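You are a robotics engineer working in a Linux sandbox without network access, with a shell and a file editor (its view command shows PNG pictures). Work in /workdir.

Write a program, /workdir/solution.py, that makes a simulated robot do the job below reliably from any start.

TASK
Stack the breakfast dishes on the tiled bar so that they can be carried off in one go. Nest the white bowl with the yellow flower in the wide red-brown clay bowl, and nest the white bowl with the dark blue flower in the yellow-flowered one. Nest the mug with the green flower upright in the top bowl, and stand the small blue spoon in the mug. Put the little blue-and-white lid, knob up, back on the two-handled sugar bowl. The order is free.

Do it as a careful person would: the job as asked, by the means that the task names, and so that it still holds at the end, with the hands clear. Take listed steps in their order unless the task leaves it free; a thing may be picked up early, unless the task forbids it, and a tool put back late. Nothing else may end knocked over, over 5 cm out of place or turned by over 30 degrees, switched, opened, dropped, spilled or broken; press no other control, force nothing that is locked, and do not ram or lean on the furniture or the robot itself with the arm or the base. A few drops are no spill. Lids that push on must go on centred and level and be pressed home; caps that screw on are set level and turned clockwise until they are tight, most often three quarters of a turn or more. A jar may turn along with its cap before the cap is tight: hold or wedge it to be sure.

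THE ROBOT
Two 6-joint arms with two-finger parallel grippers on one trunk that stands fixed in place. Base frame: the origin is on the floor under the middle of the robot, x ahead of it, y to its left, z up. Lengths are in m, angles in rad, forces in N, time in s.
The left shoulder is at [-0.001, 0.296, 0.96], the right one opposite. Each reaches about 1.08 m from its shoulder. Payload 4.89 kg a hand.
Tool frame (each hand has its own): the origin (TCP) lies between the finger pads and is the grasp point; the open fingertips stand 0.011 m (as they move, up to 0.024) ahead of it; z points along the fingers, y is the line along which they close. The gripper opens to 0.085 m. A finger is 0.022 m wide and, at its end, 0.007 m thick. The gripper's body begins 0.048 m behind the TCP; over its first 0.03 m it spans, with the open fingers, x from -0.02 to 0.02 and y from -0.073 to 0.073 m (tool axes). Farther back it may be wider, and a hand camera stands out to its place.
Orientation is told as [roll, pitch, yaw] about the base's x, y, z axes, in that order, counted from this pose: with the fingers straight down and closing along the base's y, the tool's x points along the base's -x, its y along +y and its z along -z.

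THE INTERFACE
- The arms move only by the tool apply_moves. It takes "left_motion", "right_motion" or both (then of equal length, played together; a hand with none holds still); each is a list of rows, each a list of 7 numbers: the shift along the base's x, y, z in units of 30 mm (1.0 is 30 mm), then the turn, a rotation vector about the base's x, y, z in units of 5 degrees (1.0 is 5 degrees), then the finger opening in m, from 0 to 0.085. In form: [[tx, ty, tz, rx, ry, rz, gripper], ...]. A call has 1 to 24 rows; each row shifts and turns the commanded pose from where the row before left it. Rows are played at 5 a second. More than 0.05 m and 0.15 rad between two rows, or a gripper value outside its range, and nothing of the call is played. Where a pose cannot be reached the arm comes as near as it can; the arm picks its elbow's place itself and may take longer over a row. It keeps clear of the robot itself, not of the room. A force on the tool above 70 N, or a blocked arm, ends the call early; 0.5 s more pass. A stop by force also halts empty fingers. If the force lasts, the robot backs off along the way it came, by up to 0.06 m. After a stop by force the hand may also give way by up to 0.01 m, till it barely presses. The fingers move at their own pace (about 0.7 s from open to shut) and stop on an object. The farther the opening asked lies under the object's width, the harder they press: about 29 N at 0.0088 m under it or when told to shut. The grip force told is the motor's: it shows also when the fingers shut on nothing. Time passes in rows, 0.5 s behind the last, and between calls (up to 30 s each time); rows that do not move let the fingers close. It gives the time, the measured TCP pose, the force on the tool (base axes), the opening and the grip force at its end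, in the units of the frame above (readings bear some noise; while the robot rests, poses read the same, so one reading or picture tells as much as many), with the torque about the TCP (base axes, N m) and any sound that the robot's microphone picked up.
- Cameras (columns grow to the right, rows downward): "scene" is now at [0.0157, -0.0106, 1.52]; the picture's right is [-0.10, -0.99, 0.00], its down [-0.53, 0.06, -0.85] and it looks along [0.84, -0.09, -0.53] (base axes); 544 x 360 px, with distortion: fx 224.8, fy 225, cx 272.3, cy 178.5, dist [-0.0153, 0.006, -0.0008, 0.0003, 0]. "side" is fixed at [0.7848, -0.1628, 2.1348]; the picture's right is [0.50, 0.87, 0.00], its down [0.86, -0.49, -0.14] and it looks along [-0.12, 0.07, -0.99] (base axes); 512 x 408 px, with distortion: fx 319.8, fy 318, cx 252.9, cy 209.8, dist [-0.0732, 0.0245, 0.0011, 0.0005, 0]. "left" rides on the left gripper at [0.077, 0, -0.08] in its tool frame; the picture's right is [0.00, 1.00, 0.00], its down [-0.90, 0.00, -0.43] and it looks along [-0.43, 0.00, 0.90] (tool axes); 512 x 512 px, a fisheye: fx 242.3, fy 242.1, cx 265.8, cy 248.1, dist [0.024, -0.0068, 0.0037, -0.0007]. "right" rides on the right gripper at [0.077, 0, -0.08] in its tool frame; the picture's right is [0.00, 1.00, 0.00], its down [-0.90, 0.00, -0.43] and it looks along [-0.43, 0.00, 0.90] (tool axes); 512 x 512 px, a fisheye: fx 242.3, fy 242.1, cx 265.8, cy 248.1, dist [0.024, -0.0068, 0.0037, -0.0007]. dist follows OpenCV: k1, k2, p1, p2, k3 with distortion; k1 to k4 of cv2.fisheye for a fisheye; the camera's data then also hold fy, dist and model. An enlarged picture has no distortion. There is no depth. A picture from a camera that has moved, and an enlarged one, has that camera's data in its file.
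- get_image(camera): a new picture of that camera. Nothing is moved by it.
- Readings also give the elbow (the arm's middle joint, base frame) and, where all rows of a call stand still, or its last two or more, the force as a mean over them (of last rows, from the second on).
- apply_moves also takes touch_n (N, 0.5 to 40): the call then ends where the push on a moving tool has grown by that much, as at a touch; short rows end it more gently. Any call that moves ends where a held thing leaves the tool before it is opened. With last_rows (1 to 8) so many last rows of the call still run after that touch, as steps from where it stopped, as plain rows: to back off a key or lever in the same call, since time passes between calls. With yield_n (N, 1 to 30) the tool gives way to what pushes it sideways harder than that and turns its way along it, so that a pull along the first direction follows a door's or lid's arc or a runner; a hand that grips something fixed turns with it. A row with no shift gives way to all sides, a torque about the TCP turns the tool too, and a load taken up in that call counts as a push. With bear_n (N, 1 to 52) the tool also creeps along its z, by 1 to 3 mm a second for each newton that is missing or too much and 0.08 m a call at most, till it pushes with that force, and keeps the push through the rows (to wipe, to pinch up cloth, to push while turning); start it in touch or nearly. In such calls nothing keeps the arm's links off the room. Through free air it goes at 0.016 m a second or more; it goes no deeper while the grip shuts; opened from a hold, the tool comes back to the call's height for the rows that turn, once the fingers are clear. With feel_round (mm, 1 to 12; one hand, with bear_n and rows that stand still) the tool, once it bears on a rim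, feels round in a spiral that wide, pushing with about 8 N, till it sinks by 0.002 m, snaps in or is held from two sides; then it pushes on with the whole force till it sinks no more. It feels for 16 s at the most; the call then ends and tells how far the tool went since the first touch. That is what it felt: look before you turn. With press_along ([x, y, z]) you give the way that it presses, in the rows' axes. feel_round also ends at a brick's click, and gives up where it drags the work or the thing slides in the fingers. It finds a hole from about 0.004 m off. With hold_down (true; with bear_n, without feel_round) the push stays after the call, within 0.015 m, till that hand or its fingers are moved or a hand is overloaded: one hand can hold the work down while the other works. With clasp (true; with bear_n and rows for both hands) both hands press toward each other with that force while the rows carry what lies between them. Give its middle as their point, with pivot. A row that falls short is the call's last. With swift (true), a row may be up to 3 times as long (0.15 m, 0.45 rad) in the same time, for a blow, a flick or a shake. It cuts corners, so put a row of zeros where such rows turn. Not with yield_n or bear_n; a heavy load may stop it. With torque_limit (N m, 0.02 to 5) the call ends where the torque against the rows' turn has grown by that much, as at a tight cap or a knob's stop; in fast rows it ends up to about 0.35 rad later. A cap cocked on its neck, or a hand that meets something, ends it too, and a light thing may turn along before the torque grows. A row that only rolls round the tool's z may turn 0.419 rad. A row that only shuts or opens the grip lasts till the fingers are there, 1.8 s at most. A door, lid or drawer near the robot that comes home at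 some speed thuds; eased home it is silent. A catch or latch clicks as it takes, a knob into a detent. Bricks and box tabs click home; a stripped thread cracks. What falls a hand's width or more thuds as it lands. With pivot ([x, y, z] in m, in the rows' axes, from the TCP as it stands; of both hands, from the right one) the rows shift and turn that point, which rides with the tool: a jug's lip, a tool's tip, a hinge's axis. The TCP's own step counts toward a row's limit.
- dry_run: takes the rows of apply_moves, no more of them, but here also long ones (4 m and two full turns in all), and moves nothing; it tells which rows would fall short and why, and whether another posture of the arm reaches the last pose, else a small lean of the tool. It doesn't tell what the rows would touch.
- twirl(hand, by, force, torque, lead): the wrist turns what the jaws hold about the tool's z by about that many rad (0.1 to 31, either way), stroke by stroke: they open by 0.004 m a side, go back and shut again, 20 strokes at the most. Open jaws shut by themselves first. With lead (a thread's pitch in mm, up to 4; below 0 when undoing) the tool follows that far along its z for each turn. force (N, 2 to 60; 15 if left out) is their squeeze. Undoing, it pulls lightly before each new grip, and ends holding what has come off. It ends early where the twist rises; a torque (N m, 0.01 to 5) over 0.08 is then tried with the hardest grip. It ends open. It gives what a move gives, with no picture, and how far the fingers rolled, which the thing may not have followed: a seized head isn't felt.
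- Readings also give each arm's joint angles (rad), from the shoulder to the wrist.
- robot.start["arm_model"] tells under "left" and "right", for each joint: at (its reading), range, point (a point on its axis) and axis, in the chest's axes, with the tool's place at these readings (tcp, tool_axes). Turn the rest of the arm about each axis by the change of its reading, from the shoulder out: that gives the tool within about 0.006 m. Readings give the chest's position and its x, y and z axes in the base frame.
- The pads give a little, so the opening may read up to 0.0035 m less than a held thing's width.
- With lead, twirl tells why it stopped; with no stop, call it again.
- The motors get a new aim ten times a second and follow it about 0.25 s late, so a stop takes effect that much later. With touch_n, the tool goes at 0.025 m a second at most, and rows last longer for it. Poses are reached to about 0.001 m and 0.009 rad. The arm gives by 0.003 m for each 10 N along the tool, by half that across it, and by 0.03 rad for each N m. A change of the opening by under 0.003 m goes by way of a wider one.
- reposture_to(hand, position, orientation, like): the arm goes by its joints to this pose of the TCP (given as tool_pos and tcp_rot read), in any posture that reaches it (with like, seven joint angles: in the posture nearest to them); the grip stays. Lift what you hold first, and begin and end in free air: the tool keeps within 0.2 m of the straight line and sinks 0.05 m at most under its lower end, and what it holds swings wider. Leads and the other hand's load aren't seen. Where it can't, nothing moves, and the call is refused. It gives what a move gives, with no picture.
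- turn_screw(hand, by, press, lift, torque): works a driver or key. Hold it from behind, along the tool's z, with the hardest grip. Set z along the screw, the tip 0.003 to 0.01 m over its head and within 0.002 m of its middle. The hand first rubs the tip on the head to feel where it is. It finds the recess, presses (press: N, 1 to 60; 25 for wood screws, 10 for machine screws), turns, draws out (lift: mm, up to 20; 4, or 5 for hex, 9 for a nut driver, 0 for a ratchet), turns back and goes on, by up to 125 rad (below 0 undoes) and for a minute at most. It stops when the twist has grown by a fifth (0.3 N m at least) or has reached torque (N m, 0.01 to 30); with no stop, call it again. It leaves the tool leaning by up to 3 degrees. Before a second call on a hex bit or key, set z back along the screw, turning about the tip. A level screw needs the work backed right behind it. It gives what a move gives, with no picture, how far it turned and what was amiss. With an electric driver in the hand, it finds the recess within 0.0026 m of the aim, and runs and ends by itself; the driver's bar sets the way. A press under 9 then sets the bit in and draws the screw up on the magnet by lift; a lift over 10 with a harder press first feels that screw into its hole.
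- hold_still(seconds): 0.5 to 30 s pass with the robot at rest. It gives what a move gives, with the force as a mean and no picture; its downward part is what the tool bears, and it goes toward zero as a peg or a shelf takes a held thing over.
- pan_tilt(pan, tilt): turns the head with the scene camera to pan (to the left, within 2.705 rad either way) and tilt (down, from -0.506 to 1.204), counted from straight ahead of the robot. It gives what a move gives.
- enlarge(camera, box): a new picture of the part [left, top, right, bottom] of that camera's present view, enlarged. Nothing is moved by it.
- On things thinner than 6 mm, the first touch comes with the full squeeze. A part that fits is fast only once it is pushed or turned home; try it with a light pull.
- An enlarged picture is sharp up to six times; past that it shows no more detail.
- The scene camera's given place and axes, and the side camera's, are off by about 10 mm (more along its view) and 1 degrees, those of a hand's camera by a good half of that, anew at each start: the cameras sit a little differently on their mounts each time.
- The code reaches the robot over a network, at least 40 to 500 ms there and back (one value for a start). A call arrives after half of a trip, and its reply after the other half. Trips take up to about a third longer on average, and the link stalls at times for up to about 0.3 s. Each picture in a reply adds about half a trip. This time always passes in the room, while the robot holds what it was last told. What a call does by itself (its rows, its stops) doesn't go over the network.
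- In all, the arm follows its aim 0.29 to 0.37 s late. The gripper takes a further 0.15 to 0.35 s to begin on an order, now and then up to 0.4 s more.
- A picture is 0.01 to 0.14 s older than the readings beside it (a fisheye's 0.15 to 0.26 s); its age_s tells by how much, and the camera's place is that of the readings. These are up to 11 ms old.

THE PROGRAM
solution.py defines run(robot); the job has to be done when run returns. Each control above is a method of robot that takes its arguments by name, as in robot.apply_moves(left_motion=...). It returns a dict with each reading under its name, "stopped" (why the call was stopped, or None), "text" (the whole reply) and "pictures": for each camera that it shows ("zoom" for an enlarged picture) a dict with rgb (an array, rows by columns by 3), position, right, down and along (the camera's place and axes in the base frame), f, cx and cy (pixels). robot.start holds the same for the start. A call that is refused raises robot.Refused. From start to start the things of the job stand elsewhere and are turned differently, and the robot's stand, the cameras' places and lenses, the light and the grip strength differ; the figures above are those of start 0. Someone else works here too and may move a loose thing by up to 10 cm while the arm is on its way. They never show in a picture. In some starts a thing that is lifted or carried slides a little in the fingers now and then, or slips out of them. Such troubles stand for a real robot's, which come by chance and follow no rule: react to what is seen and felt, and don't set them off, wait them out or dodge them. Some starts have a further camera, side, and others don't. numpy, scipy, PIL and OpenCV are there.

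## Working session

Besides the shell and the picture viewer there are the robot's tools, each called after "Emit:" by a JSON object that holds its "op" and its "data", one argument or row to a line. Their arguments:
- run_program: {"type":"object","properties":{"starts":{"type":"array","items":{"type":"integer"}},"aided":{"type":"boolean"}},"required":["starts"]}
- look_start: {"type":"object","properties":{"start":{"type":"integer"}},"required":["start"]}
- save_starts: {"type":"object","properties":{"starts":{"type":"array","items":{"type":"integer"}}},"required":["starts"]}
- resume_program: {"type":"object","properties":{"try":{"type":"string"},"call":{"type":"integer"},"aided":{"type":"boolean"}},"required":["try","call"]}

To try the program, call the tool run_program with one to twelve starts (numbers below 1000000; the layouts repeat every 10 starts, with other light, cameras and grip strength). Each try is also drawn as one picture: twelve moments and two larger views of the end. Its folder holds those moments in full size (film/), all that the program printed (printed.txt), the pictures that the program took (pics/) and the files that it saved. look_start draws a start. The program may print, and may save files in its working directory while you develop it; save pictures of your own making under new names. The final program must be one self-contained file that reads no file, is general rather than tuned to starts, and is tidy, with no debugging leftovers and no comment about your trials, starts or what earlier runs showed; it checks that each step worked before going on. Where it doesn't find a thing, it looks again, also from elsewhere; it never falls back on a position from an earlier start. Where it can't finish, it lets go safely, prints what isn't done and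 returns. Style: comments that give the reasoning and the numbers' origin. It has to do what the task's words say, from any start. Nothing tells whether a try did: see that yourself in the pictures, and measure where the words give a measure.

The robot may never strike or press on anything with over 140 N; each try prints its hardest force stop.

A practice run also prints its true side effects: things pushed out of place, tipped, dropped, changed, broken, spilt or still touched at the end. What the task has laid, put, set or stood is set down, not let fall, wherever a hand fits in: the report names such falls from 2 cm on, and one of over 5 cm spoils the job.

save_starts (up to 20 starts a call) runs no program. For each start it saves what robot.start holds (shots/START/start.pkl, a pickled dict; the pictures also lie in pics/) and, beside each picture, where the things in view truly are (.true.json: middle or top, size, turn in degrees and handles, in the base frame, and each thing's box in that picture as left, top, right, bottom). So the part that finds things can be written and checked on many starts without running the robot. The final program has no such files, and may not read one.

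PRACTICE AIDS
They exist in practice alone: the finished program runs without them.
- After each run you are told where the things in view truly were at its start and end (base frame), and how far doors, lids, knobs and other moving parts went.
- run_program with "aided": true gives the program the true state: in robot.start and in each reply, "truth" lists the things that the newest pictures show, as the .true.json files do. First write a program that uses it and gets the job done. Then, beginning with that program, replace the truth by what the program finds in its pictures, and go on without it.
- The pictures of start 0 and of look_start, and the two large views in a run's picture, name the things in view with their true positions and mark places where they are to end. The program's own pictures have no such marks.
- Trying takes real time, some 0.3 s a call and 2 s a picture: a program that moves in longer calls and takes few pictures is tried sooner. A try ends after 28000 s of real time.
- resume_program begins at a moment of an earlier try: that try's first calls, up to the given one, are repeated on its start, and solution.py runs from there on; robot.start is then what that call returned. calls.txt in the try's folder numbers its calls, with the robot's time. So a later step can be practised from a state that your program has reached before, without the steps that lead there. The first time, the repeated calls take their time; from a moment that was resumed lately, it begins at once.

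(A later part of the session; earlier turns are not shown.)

```bash
cd /workdir && cat src/70_job.py dev/debug_tail.py
```

```text
# ---------------------------------------------------------------------------
# The job
# ---------------------------------------------------------------------------

WORDS = {"clay": "clay bowl", "yellow": "yellow-flowered bowl", "blue": "blue-flowered bowl",
         "mug": "mug", "spoon": "spoon", "lid": "lid", "sugar": "sugar bowl"}
# The likeness from which a close view is believed: midway between what the thing scores
# and what its model scores when laid a few centimetres beside it.
CONVINCING = {"clay": 0.45, "yellow": 0.53, "blue": 0.53, "mug": 0.45, "sugar": 0.56,
              "lid": 0.47, "spoon": 0.65}

PARKED = {"left": leaning((0.3, 0.42, 1.3), 0), "right": leaning((0.3, -0.42, 1.3), 0)}
# Views that cover the bar from well above the dishes. Calibration needs them to differ both
# in turn and in lean. The left hand's first three show the ornaments from different sides.
SURVEY = {
    "left": [leaning((0.4, 0.62, 1.27), 0, 0.5), leaning((0.42, 0.33, 1.28), 0),
             leaning((0.47, 0.18, 1.28), 1.2, 0.7, -1.3), leaning((0.55, 0.1, 1.22), 0, 0, -1.9),
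             leaning((0.72, 0.05, 1.22), -0.2, 0.4), leaning((0.6, 0.03, 1.17), 0, -0.3),
             leaning((0.5, 0.1, 1.2), 0, 0, 2.0)],
    "right": [leaning((0.55, -0.2, 1.22), 0, 0, 1.9), leaning((0.76, -0.2, 1.22), 0, 0.35),
              leaning((0.6, -0.15, 1.17), 0, -0.3), leaning((0.6, -0.2, 1.2), -1.0, -0.3),
              leaning((0.5, -0.2, 1.2), 0, 0, -2.0)],
}
# Other views, lower and evenly spread, for a thing that has not been found.
HUNT = {hand: [leaning((x, y, 1.19), 0, lean)
               for y in ys for x, lean in ((0.45, -0.2), (0.72, 0.15))]
        for hand, ys in (("left", (0.6, 0.35, 0.1)), ("right", (0.0, -0.2, -0.4)))}


class Job:
    def __init__(self, robot):
        self.robot = robot
        self.arms = {hand: Arm(robot, hand) for hand in HANDS}
        self.arm = self.arms["right"]  # the one at work; the other is parked
        self.at = {}                   # where each resting thing was last seen
        self.missing = set(SHAPES)     # things that have to be looked for
        self.done = set()              # things seen to rest where they belong
        self.handle = 0 * AZIMUTHS     # evidence for the mug's handle, in the mug's frame
        self.ornaments, self.leaves = [], []
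        self.around = None             # the thing that the fingers are round, open or shut
        self.grip = None               # its pose in the tool's frame, while it is held
        self.portrait = None           # its looks just before it was taken
        self.taken_from = None
        self.goal = self.arm.pose      # where the hand was last sent
        self.failed_goals = []

    # -- Getting about --------------------------------------------------------

    def stack_of(self, name):
        """The thing, and all that is nested with it."""
        return [thing for thing, pose in self.at.items() if distance(pose, self.at[name]) < 0.04]

    def room(self, hand, handled=None, without=None):
        """The obstacles for one hand, with the other arm parked."""
        other = HANDS[1 - HANDS.index(hand)]
        idle = np.concatenate(body_balls(other, joints_for(other, PARKED[other]), 0.085))
        posts = self.ornaments + [MAST] + [Post((x, y), r, z - r, z + r) for x, y, z, r in idle]
        near = self.stack_of(handled) if handled else []
        things = {name: post_round(name, pose) for name, pose in self.at.items() if name != without}
        return Room(hand, posts + [post for name, post in things.items() if name not in near],
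                    [post for name, post in things.items() if name in near], self.leaves)

    def try_travel(self, goal):
        """Go to a pose with whatever the hand holds. Tells whether there was a clear way."""
        arm, held = self.arm, self.grip is not None
        load = transform(self.grip, SHAPES[self.around].bounds()) if held else None
        path = self.room(arm.hand).route(arm.pose, goal, max(arm.opening, arm.width), load,
                                         level=held and self.around != "spoon")
        self.goal = goal
        if path is not None:
            arm.follow(path, 0.026 if held else 0.038)
        return path is not None

    def travel(self, goal):
        if not self.try_travel(goal):
            raise Setback(f"the {self.arm.hand} hand has no clear way")

    def park(self):
        if np.linalg.norm(step_between(self.arm.pose, PARKED[self.arm.hand])) > 0.03:
            self.travel(PARKED[self.arm.hand])

    def work_with(self, hand):
        if hand != self.arm.hand:
            self.park()
            self.arm = self.arms[hand]

    # -- Seeing ---------------------------------------------------------------

    def survey(self):
        """Calibrate both hand cameras, and find the ornaments and the dishes."""
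        # Nothing is known yet of what stands on the bar, so keep above all that may.
        self.ornaments = [Post((0.7, 0.0), 1.0, BAR, BAR + 0.14)]
        views = {}
        for hand, arm in self.arms.items():
            self.work_with(hand)
            shots = [(self.robot.start["pictures"][hand], *arm.read(self.robot.start))]
            shots += [arm.shoot() for pose in SURVEY[hand] if self.try_travel(pose)]
            arm.mount = calibrate([arm.develop(shot) for shot in shots])
            views[hand] = [arm.develop(shot) for shot in shots]
        self.robot.pan_tilt(pan=0.3, tilt=0.55)
        head = View(self.robot.get_image(camera="scene")["pictures"]["scene"])
        self.ornaments, self.leaves = find_ornaments(views["left"] + views["right"] + [head])
        for name in SHAPES:
            self.locate(name, views["left"][1:6] + views["right"][1:3])

    def look(self):
        """A view from the hand at work. What it holds is checked and hidden from the view."""
        arm, name = self.arm, self.around
        view = arm.develop(arm.shoot())
        if self.grip is None:
            return view
        if arm.width < HANDLING[name].widths[0]:
            raise Setback(f"the {WORDS[name]} has left the fingers")
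        # The pads fix it across the jaws; it may slide along them and swing between them.
        spread = np.array([0.004, 0.0015, 0.004, 0.05, 0.1, 0.03])
        fits = []
        for scale, tries in ((1, 600), (2.5, 4000)):
            fits.append(refine(self.portrait, [view], arm.pose @ self.grip, scale * spread,
                               arm.pose @ shift(z=0.018), tries, steps=(0.004, 0.002)))
            if fits[-1][1] > 0.72:  # a thing rightly tracked scores 0.8 or more
                break
        pose, like = max(fits, key=lambda fit: fit[1])
        if like < 0.55:
            raise Setback(f"the {WORDS[name]} does not sit in the fingers as it should")
        self.grip = np.linalg.inv(arm.pose) @ pose
        view.hide(transform(pose, SHAPES[name].outline(margin=0.003)))
        return view

    def lies_flat(self, name):
        return self.at[name][2, 3] < BAR + 0.001 and tilt_of(self.at[name]) < 0.01

    def sight(self, name, view, settled=False):
        """Bring a resting thing's pose up to date. Tells whether it showed where it should.

        Height and tilt are left alone if it stands on the bar or is known to have settled.
        """
        shape = SHAPES[name]
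        if name == "spoon" and distance(self.at[name], self.at["mug"]) < 0.04:
            pose, like = standing_spoon([view], self.at["mug"])
        else:
            spread = np.array([0.006, 0.006, 0.003, 0.05, 0.05, 0.1]) * shape.free
            if settled or self.lies_flat(name):
                spread[2:5] = 0
            pose, like = refine(shape, [view], self.at[name], spread, tries=200)
        if like < CONVINCING[name]:
            return False
        self.at[name] = pose
        if name == "mug":
            self.handle = self.handle + handle_evidence(view, pose)
        return True

    def locate(self, name, views, reach=None):
        """Search views for a thing, within reach of its last place or all over the bar."""
        shape, was = SHAPES[name], self.at.get(name)
        area = [(c - reach, c + reach) for c in was[:2, 3]] if reach else (SEARCH_X, SEARCH_Y)
        fits = search(name, views, *area, BAR)
        if name == "spoon":
            if "mug" in self.done:
                fits.append(standing_spoon(views, self.at["mug"]))
        elif was is not None and not self.lies_flat(name):  # it may be nested, or lie askew
            fits += search(name, views, *area, was[2, 3])
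            fits.append(refine(shape, views, was, [0.015, 0.015, 0.008, 0.15, 0.15, 0], tries=3000))
        pose, like = max(fits, key=lambda fit: fit[1], default=(None, 0))
        if like < 0.9 * CONVINCING[name]:  # from afar, fine rings blur
            return False
        if name in self.done:
            for thing in self.stack_of(name):
                self.at[thing] = shift(*(pose - was)[:2, 3]) @ self.at[thing]
        self.at[name] = pose
        self.missing.discard(name)
        if name == "mug":
            self.handle = sum(handle_evidence(view, pose) for view in views)
        return True

    def look_round(self, name):
        """Look for a thing near its last place, from several spots above the hand's own."""
        print(f"Looking round for the {WORDS[name]}.")
        self.missing.add(name)
        above, views = raised(self.arm.pose, 0.08), []
        for x, y in ((0, 0), (0, 0.09), (-0.09, 0), (0, -0.09), (0.09, 0)):
            if self.try_travel(shift(x, y) @ above):
                views.append(self.look())
                # Someone may have moved it by up to 0.1 m.
                if len(views) > 1 and self.locate(name, views, reach=0.13):
                    return
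        raise Setback(f"the {WORDS[name]} is not near its last place")

    def confirm(self, name, settled=False):
        """Tells whether a resting thing is still where it was, and keeps the hand there if so."""
        was, here = self.at[name], self.arm.pose
        if not self.sight(name, self.look(), settled):
            self.look_round(name)
        stayed = distance(was, self.at[name]) < 0.015
        if stayed and self.arm.pose is not here:
            self.travel(here)
        return stayed

    def hunt(self, name):
        """Look for a thing all over the bar, with empty hands."""
        for hand in sorted(HANDS, key=lambda hand: hand != self.arm.hand):
            self.work_with(hand)
            views = [self.look() for pose in HUNT[hand] if self.try_travel(pose)]
            if views and self.locate(name, views):
                return
        raise Setback(f"the {WORDS[name]} is nowhere to be seen")

    def seated(self, name):
        """Whether the thing was last seen resting properly in its target."""
        handling, pose = HANDLING[name], self.at[name]
        target = self.at[handling.target]
        if name == "spoon":
            return distance(pose, target) < 0.04 and tilt_of(pose) > 0.6
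        x, y, z = (np.linalg.inv(target @ handling.seat) @ pose)[:3, 3]
        return (np.hypot(x, y) < 2 * handling.slack and abs(z) < handling.slack
                and tilt_of(pose) < np.radians(8))

    # -- Planning -------------------------------------------------------------

    def dislike(self, tools):
        """A cost for coming near a pose at which something has gone wrong before."""
        scale = [0.2, 0.2, 0.2, 0.5, 0.5, 0.5]
        return sum(1.5 * np.exp(-((step_between(tools, goal) / scale) ** 2).sum(-1))
                   for goal in self.failed_goals)

    def placings(self, name, grip, spins=AZIMUTHS):
        """The tool's poses 25 mm over the rim and in the seat, for each turn round the target.

        The thing is set level, even if its target stands a little askew.
        """
        target, seat = HANDLING[name].target, HANDLING[name].seat
        lowest = transform(seat, SHAPES[name].bounds())[:, 2].min()
        axis = shift(*(self.at[target] @ shift(z=lowest))[:3, 3]) @ shift(z=-lowest)
        seats = axis @ turn("z", spins) @ seat @ np.linalg.inv(grip)
        return raised(seats, SHAPES[target].height + 0.025 - lowest), seats

    def placing_costs(self, hand, name, grip, starts):
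        """The cost of each of those turns (last axis), coming from each of the tool's starts."""
        handling = HANDLING[name]
        hovers, seats = self.placings(name, grip)
        room = self.room(hand, handling.target, without=name)
        cost = room.cost(np.stack([hovers, seats, backed_off(seats)], 1), handling.release)
        twist = abs(joints_for(hand, starts)[..., 5, None] - joints_for(hand, seats)[:, 5])
        return cost + self.dislike(hovers) + 0.1 * np.nan_to_num(twist)

    def opening_for(self, name):
        """Out of a stack there is room for little more than the opening that let go."""
        handling = HANDLING[name]
        nested = len(self.stack_of(name)) > 1
        return handling.release + 0.006 if nested else handling.opening

    def choose_hold(self, name):
        """The hand, and the tool's pose in the thing's frame, that suit taking and placing."""
        pose, best, least = self.at[name], None, np.inf
        azimuths = np.zeros(1) if name == "spoon" else AZIMUTHS
        for hand, (hold, cost) in product(HANDS, HANDLING[name].holds):
            holds = turn("z", azimuths) @ hold
            tools = pose @ holds
            stations = np.stack([tools, backed_off(tools), raised(tools, 0.05)], 1)
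            cost = cost + self.room(hand, name).cost(stations, self.opening_for(name))
            if name == "mug":  # at least 50 degrees away from the handle
                off_handle = np.cos(azimuths - AZIMUTHS[np.argmax(self.handle)]) < 0.65
                cost = np.where(off_handle, cost, np.inf)
            if not np.isfinite(cost).any():
                continue
            cost += self.placing_costs(hand, name, np.linalg.inv(hold), tools).min(1)
            cost += self.dislike(backed_off(tools))
            cost += 50 * (tools[:, 2, 3].max() - tools[:, 2, 3])  # the high side, if it is askew
            cost += max(pose[1, 3] * (1 if hand == "right" else -1), 0)  # reaching across
            if distance(self.arm.pose, pose) < 0.2 and self.arm.pose[2, 3] < BAR + 0.2:
                turned = np.linalg.norm(step_between(tools, self.arm.pose)[:, 3:], axis=1)
                cost += 0.3 * turned if hand == self.arm.hand else 0.5  # one hand is at it already
            if cost.min() < least:
                best, least = (hand, holds[np.argmin(cost)]), cost.min()
        if best is None:
            raise Setback(f"no hand can take the {WORDS[name]} to its place")
        return best

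    # -- Taking and placing ---------------------------------------------------

    def approach(self, name):
        """Set the open fingers round the thing. Gives the hold, or None if plans have changed."""
        hand, hold = self.choose_hold(name)
        self.work_with(hand)
        arm, planned, handle = self.arm, self.at[name], AZIMUTHS[np.argmax(self.handle)]
        arm.opening = self.opening_for(name)
        self.travel(backed_off(planned @ hold))
        if not self.confirm(name):
            return None
        if name == "mug" and np.cos(handle - AZIMUTHS[np.argmax(self.handle)]) < 0.97:
            return None
        # In, ready to stop at a touch, and a last look before the fingers shut.
        planned, self.around = self.at[name], name
        arm.trim(backed_off(planned @ hold, 0.04))
        if arm.slide(raised(planned @ hold, 0.005 if name == "spoon" else 0), 0.005, touch=2.5):
            raise Setback(f"the fingers met something on their way to the {WORDS[name]}")
        view = self.look()
        if not self.sight(name, view) or distance(planned, self.at[name]) > 0.005:
            self.failed_goals.append(self.goal)
            self.withdraw()
            return None
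        shape = SHAPES[name]
        self.portrait = shape if name == "spoon" else Portrait(shape, view, self.at[name])
        return hold

    def take(self, name):
        for _ in range(4):
            hold = self.approach(name)
            if hold is not None:
                break
        else:
            raise Setback(f"the fingers could not be set round the {WORDS[name]}")
        arm, goal = self.arm, self.at[name] @ hold
        if name == "spoon":  # only 3 mm thick: the fingertips have to be right on the bar
            arm.trim(raised(goal, 0.004))
            arm.slide(raised(goal, -0.006), 0.001, touch=2)
        else:
            arm.trim(goal)
        arm.fingers(0)
        narrowest, widest = HANDLING[name].widths
        if not narrowest < arm.width < widest:
            raise Setback(f"the fingers shut to {1000 * arm.width:.0f} mm on the {WORDS[name]}")
        self.taken_from = self.at.pop(name)
        self.grip = np.linalg.inv(arm.pose) @ self.taken_from
        arm.slide(raised(arm.pose, 0.035), 0.008)
        self.look()

    def lower(self, name, spin):
        """Lower the held thing from over its target. Tells whether it touched down in its seat."""
        arm, handling = self.arm, HANDLING[name]
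        hover, seat = self.placings(name, self.grip, spin)
        arm.trim(hover)
        if arm.slide(raised(seat, 0.014), 0.005, touch=2):
            return False
        if name != "spoon":  # which is out of sight by now, and has room to spare
            self.sight(handling.target, self.look(), settled=True)
            _, seat = self.placings(name, self.grip, spin)
            if distance(arm.pose, seat) > 0.01:
                return False
            arm.trim(raised(seat, 0.011))
        touched = arm.slide(raised(seat, -0.004 - handling.slack), 0.0015, touch=1.7)
        return touched and arm.pose[2, 3] - seat[2, 3] < handling.slack

    def carry(self, name):
        """Take the held thing to over its target. Gives the turn that it arrives in."""
        arm = self.arm
        cost = self.placing_costs(arm.hand, name, self.grip, arm.pose)
        for spin in AZIMUTHS[np.argsort(cost)[:np.isfinite(cost).sum()]]:
            if self.try_travel(self.placings(name, self.grip, spin)[0]):
                return spin
        raise Setback(f"the {arm.hand} hand cannot reach the {WORDS[HANDLING[name].target]}")

    def place(self, name):
        target = HANDLING[name].target
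        for _ in range(4):
            spin = self.carry(name)
            if self.confirm(target, settled=True):
                if self.lower(name, spin):
                    return self.let_go()
                print(f"The {WORDS[name]} did not touch down in its seat.")
                self.failed_goals.append(self.goal)
                self.arm.slide(self.placings(name, self.grip, spin)[0], 0.008)
        raise Setback(f"the {WORDS[name]} would not go into the {WORDS[target]}")

    def let_go(self):
        self.at[self.around], self.grip = self.arm.pose @ self.grip, None
        self.arm.loosen(HANDLING[self.around].release)
        self.withdraw()

    def withdraw(self):
        """Draw the open fingers out the way they point, slowly at first."""
        tool, self.around = self.arm.pose, None
        self.arm.slide(backed_off(tool, 0.025), 0.005)
        self.arm.slide(backed_off(tool))

    def put_back(self):
        """Set the held thing down by touch where it came from, or else where it is."""
        arm = self.arm
        goal = self.taken_from @ np.linalg.inv(self.grip)
        if not self.try_travel(raised(goal, 0.04)):
            goal = raised(arm.pose, BAR - (arm.pose @ self.grip)[2, 3])
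        arm.slide(raised(goal, -0.02), 0.002, touch=2)
        self.let_go()

    def recover(self):
        """Empty and free the hand after a setback, and see what has become of the thing."""
        name, arm = self.around, self.arm
        if name is None:
            return
        if self.grip is not None and arm.width > 0.001:
            self.put_back()
        else:
            if self.grip is not None:  # it has fallen: into its target, or onto the bar
                pose, target = arm.pose @ self.grip, self.at[HANDLING[name].target]
                caught = distance(pose, target) < 0.05
                height = (target @ HANDLING[name].seat)[2, 3] if caught else BAR
                self.at[name], self.grip = shift(*pose[:2, 3], height), None
                self.missing.add(name)
            arm.fingers(self.opening_for(name))
            self.withdraw()
        self.look_round(name)

    def step(self, name):
        """Put one thing where it belongs, and see that it rests there."""
        target = HANDLING[name].target
        for thing in (target, name):
            if thing in self.missing:
                self.hunt(thing)
        if not self.seated(name):
            self.take(name)
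            self.place(name)
            view = self.look()
            # The spoon is judged against the mug, which it might have upset.
            for thing in (target, name) if name == "spoon" else (name,):
                if not self.sight(thing, view):
                    self.look_round(thing)
            if target in self.done and not self.seated(target):
                self.done.remove(target)
        if not self.seated(name):
            raise Setback(f"the {WORDS[name]} does not rest in the {WORDS[target]} as it should")
        self.done.add(name)

    def attempt(self, action, *things):
        """Tells whether the action went through."""
        try:
            self.recover()
            action(*things)
            return True
        except Setback as setback:
            print(f"Setback: {setback}.")
            self.failed_goals.append(self.goal)
            return False

    def work(self):
        if any(self.attempt(self.survey) for _ in range(3)):
            tries = dict.fromkeys(HANDLING, 6)
            while True:
                # A stack is built from the bottom: nothing goes on a dish that has yet to move.
                due = [name for name, handling in HANDLING.items()
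                       if name not in self.done and tries[name]
                       and (handling.target in self.done or handling.target not in HANDLING)]
                if not due:
                    break
                tries[due[0]] -= 1
                self.attempt(self.step, due[0])
        if not any(self.attempt(self.park) for _ in range(4)):
            print(f"The {self.arm.hand} hand could not be parked.")
        for name, handling in HANDLING.items():
            state = "Done" if name in self.done else "NOT done"
            print(f"{state}: {WORDS[name]} to {WORDS[handling.target]}.")


def run(robot):
    Job(robot).work()


# ---- development recorder (not part of the program) ----
import pickle as _pickle, time as _time, traceback as _traceback, sys as _sys
np.set_printoptions(suppress=True)
_LOG = open("trace.txt", "w", buffering=1)
_STATE = {"truth": [], "time": 0, "n": 0, "pic": -1}
_RECORD = open("record.pkl", "wb")
def _note(*a):
    print(f"[{_STATE['n']:3d} {_STATE['time']:5.1f}]", *a, file=_LOG)
_plain_print = print
def print(*a, **k):
    if k: return _plain_print(*a, **k)
    _plain_print(*a); _note("PRINT", *a)
class _Robot:
    def __init__(s, r):
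        s._r = r; s.start = r.start; s.Refused = r.Refused; _pickle.dump(("start", {}, r.start), _RECORD)
    def __getattr__(s, n):
        def call(**k):
            if _STATE["n"] > 300: raise SystemError("call limit")
            rep = getattr(s._r, n)(**k); _STATE["n"] += 1
            _STATE["time"] = rep.get("time", _STATE["time"])
            _pickle.dump((n, k, rep), _RECORD); _RECORD.flush()
            if rep.get("pictures"): _STATE["truth"] = rep.get("truth", []); _STATE["pic"] = _STATE["n"]
            if n == "apply_moves":
                h = "left" if "left_motion" in k else "right"
                _note(h, len(k[h + "_motion"]), "rows", k.get("touch_n", ""), rep[h + "_tool_pos"], "F", rep.get(h + "_mean force", rep[h + "_force"]), "T", rep[h + "_ft_torque"], "w", rep[h + "_grip_width"], rep[h + "_finger_force"], (rep["stopped"] or "")[:90], rep.get("sound") or rep.get("sounds") or "")
            return rep
        return call
_NAMES = dict(clay="clay bowl", yellow="talavera bowl", blue="talavera bowl", mug="talavera mug", sugar="sugar bowl", lid="sugar bowl lid", spoon="enamel spoon")
_MID = dict(clay=.025, yellow=.029, blue=.029, mug=.004, sugar=.045, lid=.034, spoon=.002)
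def _vs_truth(name, pose):
    p = (pose @ shift(z=_MID[name]))[:3, 3]; key = "top" if name == "mug" else "centre"
    T = [t for t in _STATE["truth"] if t["name"] == _NAMES[name] and key in t]
    out = f"at {np.round(pose[:3, 3], 4)} tilt {np.degrees(tilt_of(pose)):.1f}"
    if T:
        t = min(T, key=lambda t: np.linalg.norm(p - t[key])); out += f" ERR {np.round((p - t[key]) * 1e3, 1)} truetilt {t.get('tilt', [u.get('tilt') for u in _STATE['truth'] if u['name'] == t['name']][0])}"
    return out
_refine = refine
_FITS = open("fits.pkl", "wb")
def refine(shape, views, start, spread, pivot=None, tries=0, **k):
    k.update(pivot=pivot, tries=tries)
    pose, like = _refine(shape, views, start, spread, **k)
    name = [n for n, v in SHAPES.items() if v is getattr(shape, "shape", shape)][0]
    caller = _sys._getframe(1).f_code.co_name
    if caller != "search" or like > .4:
        _note("  fit", caller, name, f"{like:.2f}", _vs_truth(name, pose))
    if caller != "search":
        _pickle.dump(dict(pic=_STATE["pic"], caller=caller, name=name, start=start, spread=spread, k=k, pose=pose, like=like, cam=views[-1].pose, clear=np.packbits(views[-1].clear)), _FITS); _FITS.flush()
    return pose, like
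_calibrate = calibrate
def calibrate(views):
    m = _calibrate(views); _note("mount", np.round(step_between(np.eye(4), m) * 1e3, 1), len(views)); return m
_find_ornaments = find_ornaments
def find_ornaments(views):
    a, b = _find_ornaments(views); _note("ornaments", len(a[0][0]), np.round(np.min(a[0][0], 0), 2), np.round(b[0][0], 3) if b else None); return a, b
_standing = standing_spoon
def standing_spoon(views, mug):
    p, l = _standing(views, mug); _note("  standing", f"{l:.2f}", _vs_truth("spoon", p)); return p, l
_lower = Job.lower
def _lower2(self, name, spin):
    ok = _lower(self, name, spin); seat = self.placings(name, self.grip, spin)[1]
    _note("LOWER", name, ok, "high", round((self.arm.pose[2, 3] - seat[2, 3]) * 1e3, 1), "spin", round(np.degrees(spin)), "droop", round(np.degrees(np.linalg.norm(step_between(np.linalg.inv(self.grip), _STATE["hold"])[3:])), 1))
    if ok and name == "lid" and _PRESS:
        p = self.arm.pose; self.arm.slide(raised(p, -0.012), 0.001, touch=20); _note("PRESS", round((self.arm.pose[2, 3] - p[2, 3]) * 1e3, 1)); self.arm.slide(p, 0.002)
    return ok
_PRESS = False
Job.lower = _lower2
_choose = Job.choose_hold
def _choose2(self, name):
    h, hold = _choose(self, name); t = self.at[name] @ hold; _STATE["hold"] = hold
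    _note("HOLD", name, h, "lean", round(np.degrees(np.arccos(-t[2, 2]))), "joints", np.round(joints_for(h, t), 1)); return h, hold
Job.choose_hold = _choose2
_seated = Job.seated
def _seated2(self, name):
    ok = _seated(self, name); off = np.linalg.inv(self.at[HANDLING[name].target] @ HANDLING[name].seat) @ self.at[name]
    if distance(self.at[name], self.at[HANDLING[name].target]) < .05: _note("SEATED", name, ok, np.round(off[:3, 3] * 1e3, 1), round(np.degrees(tilt_of(self.at[name])), 1))
    return ok
Job.seated = _seated2
_run = run
def run(robot):
    t = _time.process_time()
    try:
        _run(_Robot(robot))
    finally:
        import resource; _note("cpu", round(_time.process_time() - t), "MB", resource.getrusage(0).ru_maxrss // 1024)
```

```bash
cd /workdir && cat dev/rec.py dev/lay.py dev/disp.py dev/surv.py dev/mont.py dev/takes.py dev/t.tmp.py; ls runs; cat build.sh
```

```text
import sys; sys.path.insert(0,'/workdir/dev')
from data import *
np.set_printoptions(precision=4,suppress=True,linewidth=200)
def stream(f):
    out=[]
    if not os.path.exists(f): return out
    with open(f,'rb') as h:
        while True:
            try: out.append(pickle.load(h))
            except Exception: break
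    return out
class Run:
    def __init__(s,name):
        s.dir=glob.glob(f'/workdir/runs/{name}*')[0] if '_' in name else sorted(glob.glob(f'/workdir/runs/*_start{name}'))[-1]
        s.R=stream(s.dir+'/record.pkl'); s.F=stream(s.dir+'/fits.pkl')
        m=[np.array(l.split('[')[2].split(']')[0].split(),float)/1e3 for l in open(s.dir+'/trace.txt') if '] mount' in l]
        s.mount=dict(zip(HANDS,[nudge(x) for x in m]))
    def reading(s,n):
        while 'left_tool_pos' not in s.R[n][2]: n-=1
        return s.R[n][2]
    def view(s,n,cam=None):
        rep=s.R[n][2]; cam=cam or list(rep['pictures'])[0]
        v=View(rep['pictures'][cam],s.mount.get(cam,np.eye(4))); v.truth=rep.get('truth',[]); v.cam=cam; v.n=n
        if cam in HANDS:
            r=s.reading(n); v.tool=tool_of(r,cam); v.width=max(r[cam+'_grip_width'],0); v.hide_fingers(v.tool,v.width)
        return v
    def fitview(s,f):
        v=s.view(f['pic']); v.clear=np.unpackbits(f['clear']).reshape(v.clear.shape); v.blurred=None; return v
    def pics(s): return [n for n,(c,k,r) in enumerate(s.R) if c=='get_image']
def overlay(v,name,pose,im=None,col=(255,0,255)):
    im=np.clip((masked(v)*.3+v.rgb*.7)*1.2,0,255).astype(np.uint8) if im is None else im
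    for p in v.project(transform(pose,SHAPES[name].outline())):
        cv2.circle(im,tuple(np.int32(p*16)),12,col,-1,cv2.LINE_AA,4)
    return im
MID = dict(clay=.025, yellow=.029, blue=.029, mug=.004, sugar=.045, lid=.034, spoon=.002)
NAMES = dict(clay="clay bowl", yellow="talavera bowl", blue="talavera bowl", mug="talavera mug", sugar="sugar bowl", lid="sugar bowl lid", spoon="enamel spoon")
def true_pose(name,near,truth):
    """upright true pose nearest to 'near', and its tilt"""
    p=(near@shift(z=MID[name]))[:3,3]; key='top' if name=='mug' else 'centre'
    T=[t for t in truth if t['name']==NAMES[name] and key in t]
    if not T: return None,None
    t=min(T,key=lambda t:np.linalg.norm(p-t[key]))
    t2=min([t for t in truth if t['name']==NAMES[name] and 'tilt' in t] or [dict(tilt=0,centre=p)],key=lambda t:np.linalg.norm(p-t['centre']))
    return shift(*t[key])@shift(z=-MID[name])@turn('z',np.radians(t['yaw'])),t2['tilt']
def err(name,pose,truth):
    p=(pose@shift(z=MID[name]))[:3,3]; T,tilt=true_pose(name,pose,truth)
    return f"{np.round((p-(T@shift(z=MID[name]))[:3,3])*1e3,1)} tilt {np.degrees(tilt_of(pose)):.1f}/{tilt}"
# true layouts + ornaments for offline planning tests
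from surv import *
def layouts():
    f='/tmp/lay.pkl'
    if not os.path.exists(f):
        out={}
        for s,V in surveys():
            a,b=find_ornaments(V); T={}
            for t in [t for v in V for t in v.truth][::-1]:
                nm=t['name']
                if 'top' in t and 'mug' in nm: T['mug']=shift(*t['top'][:2],BAR)@turn('z',np.radians(t.get('yaw',0)))
                if 'centre' not in t: continue
                k={'clay bowl':'clay','enamel spoon':'spoon','sugar bowl':'sugar','sugar bowl lid':'lid'}.get(nm)
                if nm=='talavera bowl': k='yellow' if t['centre'][0]<.72 else 'blue'
                if k: T[k]=shift(*t['centre'][:2],BAR)@turn('z',np.radians(t['yaw']))
            out[s%10]=(T,a,b)
        pickle.dump(out,open(f,'wb'))
    return pickle.load(open(f,'rb'))
class R: pass
START=stream('/workdir/runs/010_start42/record.pkl')[0][2] if not os.path.exists('/tmp/start.pkl') else pickle.load(open('/tmp/start.pkl','rb'))
if not os.path.exists('/tmp/start.pkl'): pickle.dump({k:v for k,v in START.items() if k!='pictures'},open('/tmp/start.pkl','wb'))
def mkjob(T,a,b):
    r=R(); r.start=START; job=Job(r); job.at=dict(T); job.ornaments,job.leaves=a,b; job.handle[0]=1
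    for h in HANDS: job.arms[h].pose=PARKED[h]
    return job
def plan(job,name,paths=None):
    t0=time.time()
    try: h,hold=job.choose_hold(name)
    except Setback:
        job.at[name]=shift(*job.at[HANDLING[name].target][:3,3])@HANDLING[name].seat
        return name+' NONE'
    tool=job.at[name]@hold; grip=np.linalg.inv(hold); cost=job.placing_costs(h,name,grip,tool)
    r1=job.room(h).route(job.arms[h].pose,backed_off(tool),HANDLING[name].opening)
    job.at.pop(name); load=transform(grip,SHAPES[name].bounds())
    for k,spin in enumerate(AZIMUTHS[np.argsort(cost)[:np.isfinite(cost).sum()]]):
        hv,g=job.placings(name,grip,spin)
        r2=job.room(h).route(raised(tool,.035),hv,.01,load,name!='spoon')
        if r2 is not None: break
    job.at[name]=g@grip
    r3=job.room(h).route(backed_off(g),PARKED[h],.02)
    if paths is not None: paths.append((name,h,r1,r2,load,dict(job.at)))
    az=lambda t:int(np.degrees(np.arctan2(t[1,2],t[0,2])))
    return f"{name} {h[0]} l{np.degrees(np.arccos(-tool[2,2])):.0f} {az(tool)}>{az(g)} c{cost.min():.1f}{'' if k==0 else ' SPIN%d'%k} {'' if all(x is not None for x in (r1,r2,r3)) else 'NOWAY'+str([int(x is not None) for x in (r1,r2,r3)])}"
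from lay import *
L=layouts(); seed=int(sys.argv[1]); rng=np.random.default_rng(seed); bad=0;N=0; t0=time.time()
for it in range(int(sys.argv[2])):
  for s,(T,a,b) in sorted(L.items()):
    for name in HANDLING:
        job=mkjob(T,a,b)
        for n in HANDLING:
            if n==name: break
            job.at[n]=shift(*job.at[HANDLING[n].target][:3,3])@HANDLING[n].seat
        mv=name if rng.random()<.7 else HANDLING[name].target
        group=job.stack_of(mv)
        for _ in range(100):
            ang=rng.uniform(0,7); d=shift(*(rng.uniform(.05,.1)*np.array([np.cos(ang),np.sin(ang)])))
            p=d@job.at[mv]; pts=transform(p,SHAPES[mv].bounds())
            others=a+[post_round(n,q) for n,q in job.at.items() if n not in group]
            if gap_between(np.c_[pts,0*pts[:,0]],others)>.02 and p[0,3]>.41 and p[0,3]<1.1 and p[1,3]>-.42: break
        else: continue
        for n in group: job.at[n]=d@job.at[n]
        job.handle[:]=0; job.handle[rng.integers(36)]=1
        r=plan(job,name); N+=1
        if 'NONE' in r or 'NOWAY' in r or 'SPIN' in r: bad+=1; print(s,mv,np.round(p[:2,3],2),round(np.degrees(np.arctan2(p[1,0],p[0,0]))),r,flush=True)
print(bad,N,time.time()-t0)
from rec import *
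VASE={2:(.728,.798),3:(.819,.623),4:(.759,.783),5:(.834,.623),6:(.813,.673),7:(.778,.737),9:(.728,.623)}
def surveys(f='/tmp/surveys.pkl'):
    for s,D in pickle.load(open(f,'rb')).items():
        V=[]
        for d in D:
            v=View.__new__(View); v.__dict__=d; v.colour=v.colour.astype(np.float32); V.append(v)
        yield s,V
import cv2,numpy as np
def mont(ims,names=None,cols=3,size=512,out='/tmp/a.png'):
    o=[]
    for i,im in enumerate(ims):
        s=size/max(im.shape[:2]); im=cv2.resize(im,None,fx=s,fy=s,interpolation=cv2.INTER_AREA if s<1 else cv2.INTER_CUBIC)
        if im.ndim==2: im=np.dstack([im]*3)
        c=np.zeros((size,size,3),np.uint8); c[:min(size,im.shape[0]),:min(size,im.shape[1])]=im[:size,:size,::-1]
        if names: cv2.putText(c,str(names[i]),(5,18),0,.55,(0,255,255),1,cv2.LINE_AA)
        o.append(c)
    while len(o)%cols: o.append(np.zeros_like(o[0]))
    cv2.imwrite(out,np.vstack([np.hstack(o[i:i+cols]) for i in range(0,len(o),cols)]))
from rec import *
import re
name=sys.argv[1]
for d in sorted(sum([glob.glob(f'/workdir/runs/{p}_*') for p in sys.argv[2:]],[])):
    L=open(d+'/trace.txt').read().split('\n')
    rows=[(i,l) for i,l in enumerate(L) if ' rows ' in l]
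    def F(l): return float(re.search(r' w \S+ (\S+)',l).group(1))
    cur=None
    for k,(i,l) in enumerate(rows):
        hs=[x for x in L[:i] if 'HOLD' in x]
        if not hs or f'HOLD {name}' not in hs[-1]: continue
        if F(l)>8 and F(rows[k-1][1])<8:
            T=re.search(r'T (\[.*?\])',l).group(1); w=re.search(r' w (\S+)',l).group(1)
            out=[]; j=i+1
            while j<len(L) and not ('LOWER' in L[j] or 'left the' in L[j] or 'HOLD' in L[j]):
                m=re.search(r'fit look \w+ (\S+) at \[.*? (\S+) *\] tilt (\S+)',L[j])
                if m: out.append(f'{m.group(1)}/t{m.group(3)}'+(f'/z{m.group(2)}' if not out else ''))
                j+=1
            w2=re.search(r' w (\S+)',rows[k+1][1]).group(1) if k+1<len(rows) else ''
            print(os.path.basename(d)[:3],d[-2:],hs[-1].split('HOLD')[1].split('joints')[0],'w',w,w2,'F',F(l),'T',T,*out[:4],'LOST' if j<len(L) and 'left the' in L[j] else '')
from rec import *
import collections
S=collections.defaultdict(list)
for d in sorted(glob.glob('/workdir/runs/01[01]_*')):
    F=stream(d+'/fits.pkl'); prev=None
    for f in F:
        if f['caller']=='look' and f['like']>.55 and prev and prev['caller']=='sight' and prev['name']==f['name']:
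            piv=f['k']['pivot']; D=np.linalg.inv(piv)@f['pose']@np.linalg.inv(f['start'])@piv
            S[f['name']].append((np.linalg.norm(D[:3,3])*1e3,D[2,3]*1e3,np.degrees(np.linalg.norm(step_between(np.eye(4),D)[3:]))))
        prev=f
for k,v in S.items():
    v=np.array(v); print(k,len(v),'move',np.sort(v[:,0]).round(1)[::-1][:10],'z',np.sort(v[:,1]).round(1)[::-1][:6],'turn',np.sort(v[:,2]).round(1)[::-1][:6])
002_start0
003_start0
004_start0
005_start0
006_start20
006_start21
006_start22
006_start23
006_start24
006_start25
006_start26
006_start27
006_start28
006_start29
007_start20
007_start21
008_start30
008_start31
008_start32
008_start33
008_start34
008_start35
008_start36
008_start37
008_start38
008_start39
009_start33
009_start34
009_start35
010_start42
010_start43
010_start44
010_start45
010_start46
010_start47
011_start43
011_start45
011_start48
011_start49
011_start50
011_start51
#!/bin/bash
cd /workdir
cat src/*.py > solution.py
[ "$1" = dev ] && cat dev/debug_tail.py >> solution.py
python -c "import ast;ast.parse(open('solution.py').read())" && wc -l solution.py
```

```bash
cd /workdir && cat dev/data.py | head -40; for s in 43 51; do echo == $s; cat runs/011_start$s/printed.txt | head -30; grep -n -A14 "HOLD mug" runs/011_start$s/trace.txt | cut -c1-200 | head -40; done; ls runs/011_start43
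```

```text
import sys,glob,pickle,time,os; sys.path.insert(0,'/workdir/dev')
from mont import mont
for f in sorted(glob.glob('/workdir/src/*.py')): exec(compile(open(f).read(),f,'exec'))
def tool_of(rep,h):
    T=shift(*rep[h+'_tool_pos']); T[:3,:3]=Rotation.from_euler('xyz',rep[h+'_tcp_rot']).as_matrix(); return T@FINGERS_DOWN
def truth_of(L):
    T={}
    for n,r,_ in L:
        for t in r.get('truth',[]):
            nm=t['name']
            if 'top' in t and 'mug' in nm: T['mug']=shift(*t['top'][:2],BAR)@turn('z',np.radians(t.get('yaw',0)))
            if 'centre' not in t: continue
            k={'clay bowl':'clay','enamel spoon':'spoon','sugar bowl':'sugar','sugar bowl lid':'lid'}.get(nm)
            if nm=='talavera bowl': k='yellow' if t['centre'][0]<.72 else 'blue'
            if k: T[k]=shift(*t['centre'][:2],BAR)@turn('z',np.radians(t['yaw']))
    return T
def survey(s,mounts=None):
    L=pickle.load(open(f'/workdir/runs/006_start{s}/log.pkl','rb')); V={}
    for n,r,rep in L:
        for c,p in r['pictures'].items():
            if c=='side' or (n=='start' and c=='scene'): continue
            v=View(p,mounts[c] if mounts and c in mounts else np.eye(4)); v.cam=c
            if c in HANDS: v.hide_fingers(tool_of(rep,c),rep[c+'_grip_width'])
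            V[c[0]+'S' if n=='start' else n]=v
    return V,truth_of(L)
def masked(v): return (v.rgb*(.5+.5*v.clear[...,None])+np.array([0,60,60])*(1-v.clear[...,None])).astype(np.uint8)
MOUNTS=pickle.load(open('/workdir/dev/mounts.pkl','rb'))
ONBAR=[.01,.01,0,0,0,0]
def crop(v,name,pose,size=225):
    c=v.project(pose[None,:3,3]+[0,0,.03])[0]; k=int(max(30,v.focal[0]*.11/np.linalg.norm(pose[:3,3]-v.pose[:3,3])))
    s=size/(2*k); A=np.array([[s,0,size/2-s*c[0]],[0,s,size/2-s*c[1]]])
    im=cv2.warpAffine((masked(v)*.3+v.rgb*.7).astype(np.uint8),A,(size,size),flags=cv2.INTER_CUBIC); im=np.clip(im*1.3,0,255).astype(np.uint8)
    for p in v.project(transform(pose,SHAPES[name].outline()[np.arange(len(SHAPES[name].outline()))%(len(SHAPES[name].corners))==RIM[name]] if name!='spoon' else SHAPES[name].outline())):
        cv2.circle(im,tuple(np.int32((A@[*p,1])*16)),16,(255,0,255),-1,cv2.LINE_AA,4)
    return im
RIM=dict(clay=-2,yellow=-1,blue=-1,mug=3,sugar=2,lid=-1); RIM={k:v%len(SHAPES[k].corners) for k,v in RIM.items()}
def old():
    m=pickle.load(open('/workdir/dev/m0.pkl','rb')); V={}
    for run in('003','004','005'):
        h='right'
== 43
Setback: stopped in row 10 (left hand): the held thing left the tool; the commanded pose is now the measured one.
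Looking round for the mug.
Setback: stopped in row 12 (left hand): the held thing left the tool; the commanded pose is now the measured one.
Looking round for the mug.
Setback: the mug is not near its last place.
Setback: the mug is nowhere to be seen.
Setback: stopped in row 12 (left hand): the force on the tool passed its limit at 70 N (the readings are from after the stop); the commanded pose is now the measured one.
Setback: the mug is nowhere to be seen.
Done: yellow-flowered bowl to clay bowl.
Done: blue-flowered bowl to yellow-flowered bowl.
Done: lid to sugar bowl.
NOT done: mug to blue-flowered bowl.
NOT done: spoon to mug.
105:[ 91 242.1] HOLD mug left lean 0 joints [0.1 0.3 1.5 1.8 1.6 1.4]
106-[ 92 247.1] left 14 rows  [0.6424, 0.2063, 1.1016] F [0.21, -0.49, -0.62] T [0.01, 0.0, 0.0] w 0.0325 0.0  
107-[ 93 247.1]   fit sight mug 0.61 at [0.6757 0.1936 0.94  ] tilt 0.0 ERR [-0.3  1.6  0. ] truetilt 0
108-[ 94 250.3] left 8 rows  [0.6416, 0.2074, 1.0719] F [0.1, -0.16, -0.05] T [-0.02, -0.01, 0.0] w 0.0325 0.0  
109-[ 95 251.8] left 3 rows  [0.6419, 0.2062, 1.0709] F [-0.15, -0.17, 0.03] T [0.01, -0.01, -0.02] w 0.0325 0.2  
110-[ 96 254.7] left 10 rows 2.5 [0.6401, 0.2062, 1.031] F [-0.27, -0.14, -0.01] T [-0.01, -0.03, 0.0] w 0.0325 0.0  
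111-[ 97 254.7]   fit sight mug 0.54 at [0.6761 0.1939 0.94  ] tilt 0.0 ERR [0.1 1.9 0. ] truetilt 0
112-[ 98 257.0] left 3 rows  [0.6416, 0.2069, 1.0319] F [-0.05, 0.07, 0.07] T [-0.01, -0.01, 0.01] w 0.0325 0.0  
113-[ 99 259.2] left 3 rows  [0.6416, 0.2067, 1.0324] F [-0.03, -0.44, 0.98] T [-0.07, -0.16, -0.05] w 0.0048 19.3  
114-[100 261.5] left 7 rows  [0.6424, 0.2065, 1.0665] F [-0.17, -0.16, -3.24] T [0.03, 0.11, 0.0] w 0.0048 19.0  
115-[101 261.5]   fit look mug 0.91 at [0.6741 0.1956 0.9741] tilt 1.6 ERR [1.2 0.6 1.1] truetilt 2
116-[102 265.9] left 16 rows  [0.6362, 0.0442, 1.158] F [0.5, 1.7, 0.0] T [-0.13, -0.03, 0.02] w 0.0001 17.2 stopped in row 10 (left hand): the held thing left the tool; the commanded pose is now the 
117-[102 265.9] PRINT Setback: stopped in row 10 (left hand): the held thing left the tool; the commanded pose is now the measured one.
118-[103 268.0] left 3 rows  [0.6365, 0.0447, 1.159] F [-0.07, -0.15, 0.0] T [0.04, -0.02, -0.03] w 0.0318 0.1  
119-[104 270.5] left 8 rows  [0.6363, 0.0447, 1.1839] F [-0.21, 0.25, 0.02] T [0.0, -0.01, 0.0] w 0.0318 0.0  
--
125:[109 277.5] HOLD mug left lean 0 joints [ 0.3  0.2  1.6  1.8  1.6 -1.3]
126-[110 285.3] left 14 rows  [0.5588, 0.0964, 1.2] F [0.56, 0.23, -0.4] T [0.0, 0.04, 0.03] w 0.0318 0.0  
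127-[111 289.0] left 14 rows  [0.5734, 0.1424, 1.1005] F [0.25, -0.31, -0.39] T [-0.01, 0.02, -0.02] w 0.0318 0.1  
128-[112 289.0]   fit sight mug 0.63 at [0.6103 0.1431 0.94  ] tilt 0.0 ERR [0.3 0.1 0. ] truetilt 0
129-[113 292.1] left 7 rows  [0.5738, 0.1435, 1.0721] F [0.07, -0.11, 0.11] T [-0.01, 0.0, -0.01] w 0.0318 0.0  
130-[114 295.1] left 11 rows 2.5 [0.5738, 0.1436, 1.0318] F [0.07, 0.33, -0.14] T [-0.05, 0.01, 0.01] w 0.0318 0.0  
131-[115 295.1]   fit sight mug 0.53 at [0.6107 0.1426 0.94  ] tilt 0.0 ERR [ 0.7 -0.4  0. ] truetilt 0
132-[116 298.1] left 3 rows  [0.5735, 0.1438, 1.0323] F [0.8, -0.82, 0.86] T [-0.06, -0.35, -0.06] w 0.0065 20.9  
133-[117 300.3] left 7 rows  [0.5725, 0.1436, 1.0664] F [-0.38, 0.11, -1.85] T [-0.01, 0.11, -0.03] w 0.004 18.2  
134-[118 300.3]   fit look mug 0.76 at [0.6062 0.1521 0.9612] tilt 4.3 ERR [3.3 5.8 4.2] truetilt 4
135-[119 304.9] left 16 rows  [0.6105, -0.043, 1.1903] F [-0.1, 0.1, 0.2] T [-0.06, -0.04, -0.01] w 0.0001 17.3 stopped in row 12 (left hand): the held thing left the tool; the commanded pose is now t
136-[119 304.9] PRINT Setback: stopped in row 12 (left hand): the held thing left the tool; the commanded pose is now the measured one.
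137-[120 307.0] left 3 rows  [0.6113, -0.0417, 1.1891] F [0.0, -0.14, 0.01] T [-0.04, 0.01, 0.02] w 0.0319 0.0  
138-[121 309.5] left 8 rows  [0.611, -0.0412, 1.2146] F [0.11, -0.26, 0.17] T [0.01, 0.01, -0.01] w 0.0319 0.1  
139-[122 311.6] left 6 rows  [0.611, -0.0377, 1.2594] F [-0.25, 0.17, 0.04] T [-0.04, 0.0, 0.01] w 0.0319 0.0  
== 51
Looking round for the yellow-flowered bowl.
Setback: stopped in row 8 (left hand): the held thing left the tool; the commanded pose is now the measured one.
Looking round for the mug.
Setback: the mug is not near its last place.
Setback: the mug is nowhere to be seen.
Setback: the mug is nowhere to be seen.
Setback: the mug is nowhere to be seen.
Setback: the mug is nowhere to be seen.
Done: yellow-flowered bowl to clay bowl.
Done: blue-flowered bowl to yellow-flowered bowl.
Done: lid to sugar bowl.
NOT done: mug to blue-flowered bowl.
NOT done: spoon to mug.
115:[ 99 239.3] HOLD mug left lean 0 joints [0.1 0.3 1.5 1.8 1.6 0.1]
116-[100 243.7] left 13 rows  [0.6423, 0.2279, 1.1031] F [0.05, 0.07, -0.54] T [0.05, 0.02, 0.02] w 0.0325 0.0  
117-[101 243.7]   fit sight mug 0.69 at [0.6436 0.1901 0.94  ] tilt 0.0 ERR [0.6 0.1 0. ] truetilt 0
118-[102 246.4] left 8 rows  [0.6458, 0.2275, 1.0692] F [0.23, -0.19, -0.24] T [0.01, -0.01, 0.0] w 0.0325 0.0  
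119-[103 247.7] left 3 rows  [0.6427, 0.2268, 1.0711] F [0.01, -0.1, -0.21] T [-0.01, 0.0, 0.0] w 0.0325 0.1  
120-[104 250.4] left 10 rows 2.5 [0.6431, 0.2279, 1.0315] F [-0.15, 0.14, 0.09] T [0.02, 0.02, -0.01] w 0.0325 0.0  
121-[105 250.4]   fit sight mug 0.53 at [0.6435 0.1903 0.94  ] tilt 0.0 ERR [0.5 0.3 0. ] truetilt 0
122-[106 253.1] left 3 rows  [0.6432, 0.2274, 1.0323] F [-0.49, -1.14, 1.27] T [-0.38, 0.02, -0.07] w 0.0069 37.1  
123-[107 255.1] left 7 rows  [0.6439, 0.2264, 1.0665] F [-0.43, 0.4, -2.01] T [0.09, -0.01, -0.02] w 0.0069 36.8  
124-[108 255.1]   fit look mug 0.91 at [0.6366 0.1975 0.9623] tilt 5.3 ERR [-0.2  1.3  5.3] truetilt 6
125-[109 258.6] left 16 rows  [0.6135, 0.1496, 1.1845] F [0.8, 0.8, -0.4] T [-0.13, 0.11, 0.0] w 0.0 29.4 stopped in row 8 (left hand): the held thing left the tool; the commanded pose is now the  
126-[109 258.6] PRINT Setback: stopped in row 8 (left hand): the held thing left the tool; the commanded pose is now the measured one.
127-[110 260.5] left 3 rows  [0.6127, 0.1487, 1.1859] F [-0.29, -0.09, 0.05] T [-0.03, 0.03, -0.02] w 0.0321 0.0  
128-[111 262.8] left 8 rows  [0.6124, 0.1483, 1.2114] F [0.08, -0.08, 0.16] T [-0.05, -0.03, -0.05] w 0.0321 0.0  
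129-[112 264.7] left 6 rows  [0.6106, 0.1506, 1.256] F [-0.19, 0.07, 0.21] T [0.0, 0.0, -0.02] w 0.0321 0.0  
calls.txt
film
film.png
fits.pkl
pics
printed.txt
record.pkl
solution.py
trace.txt
```

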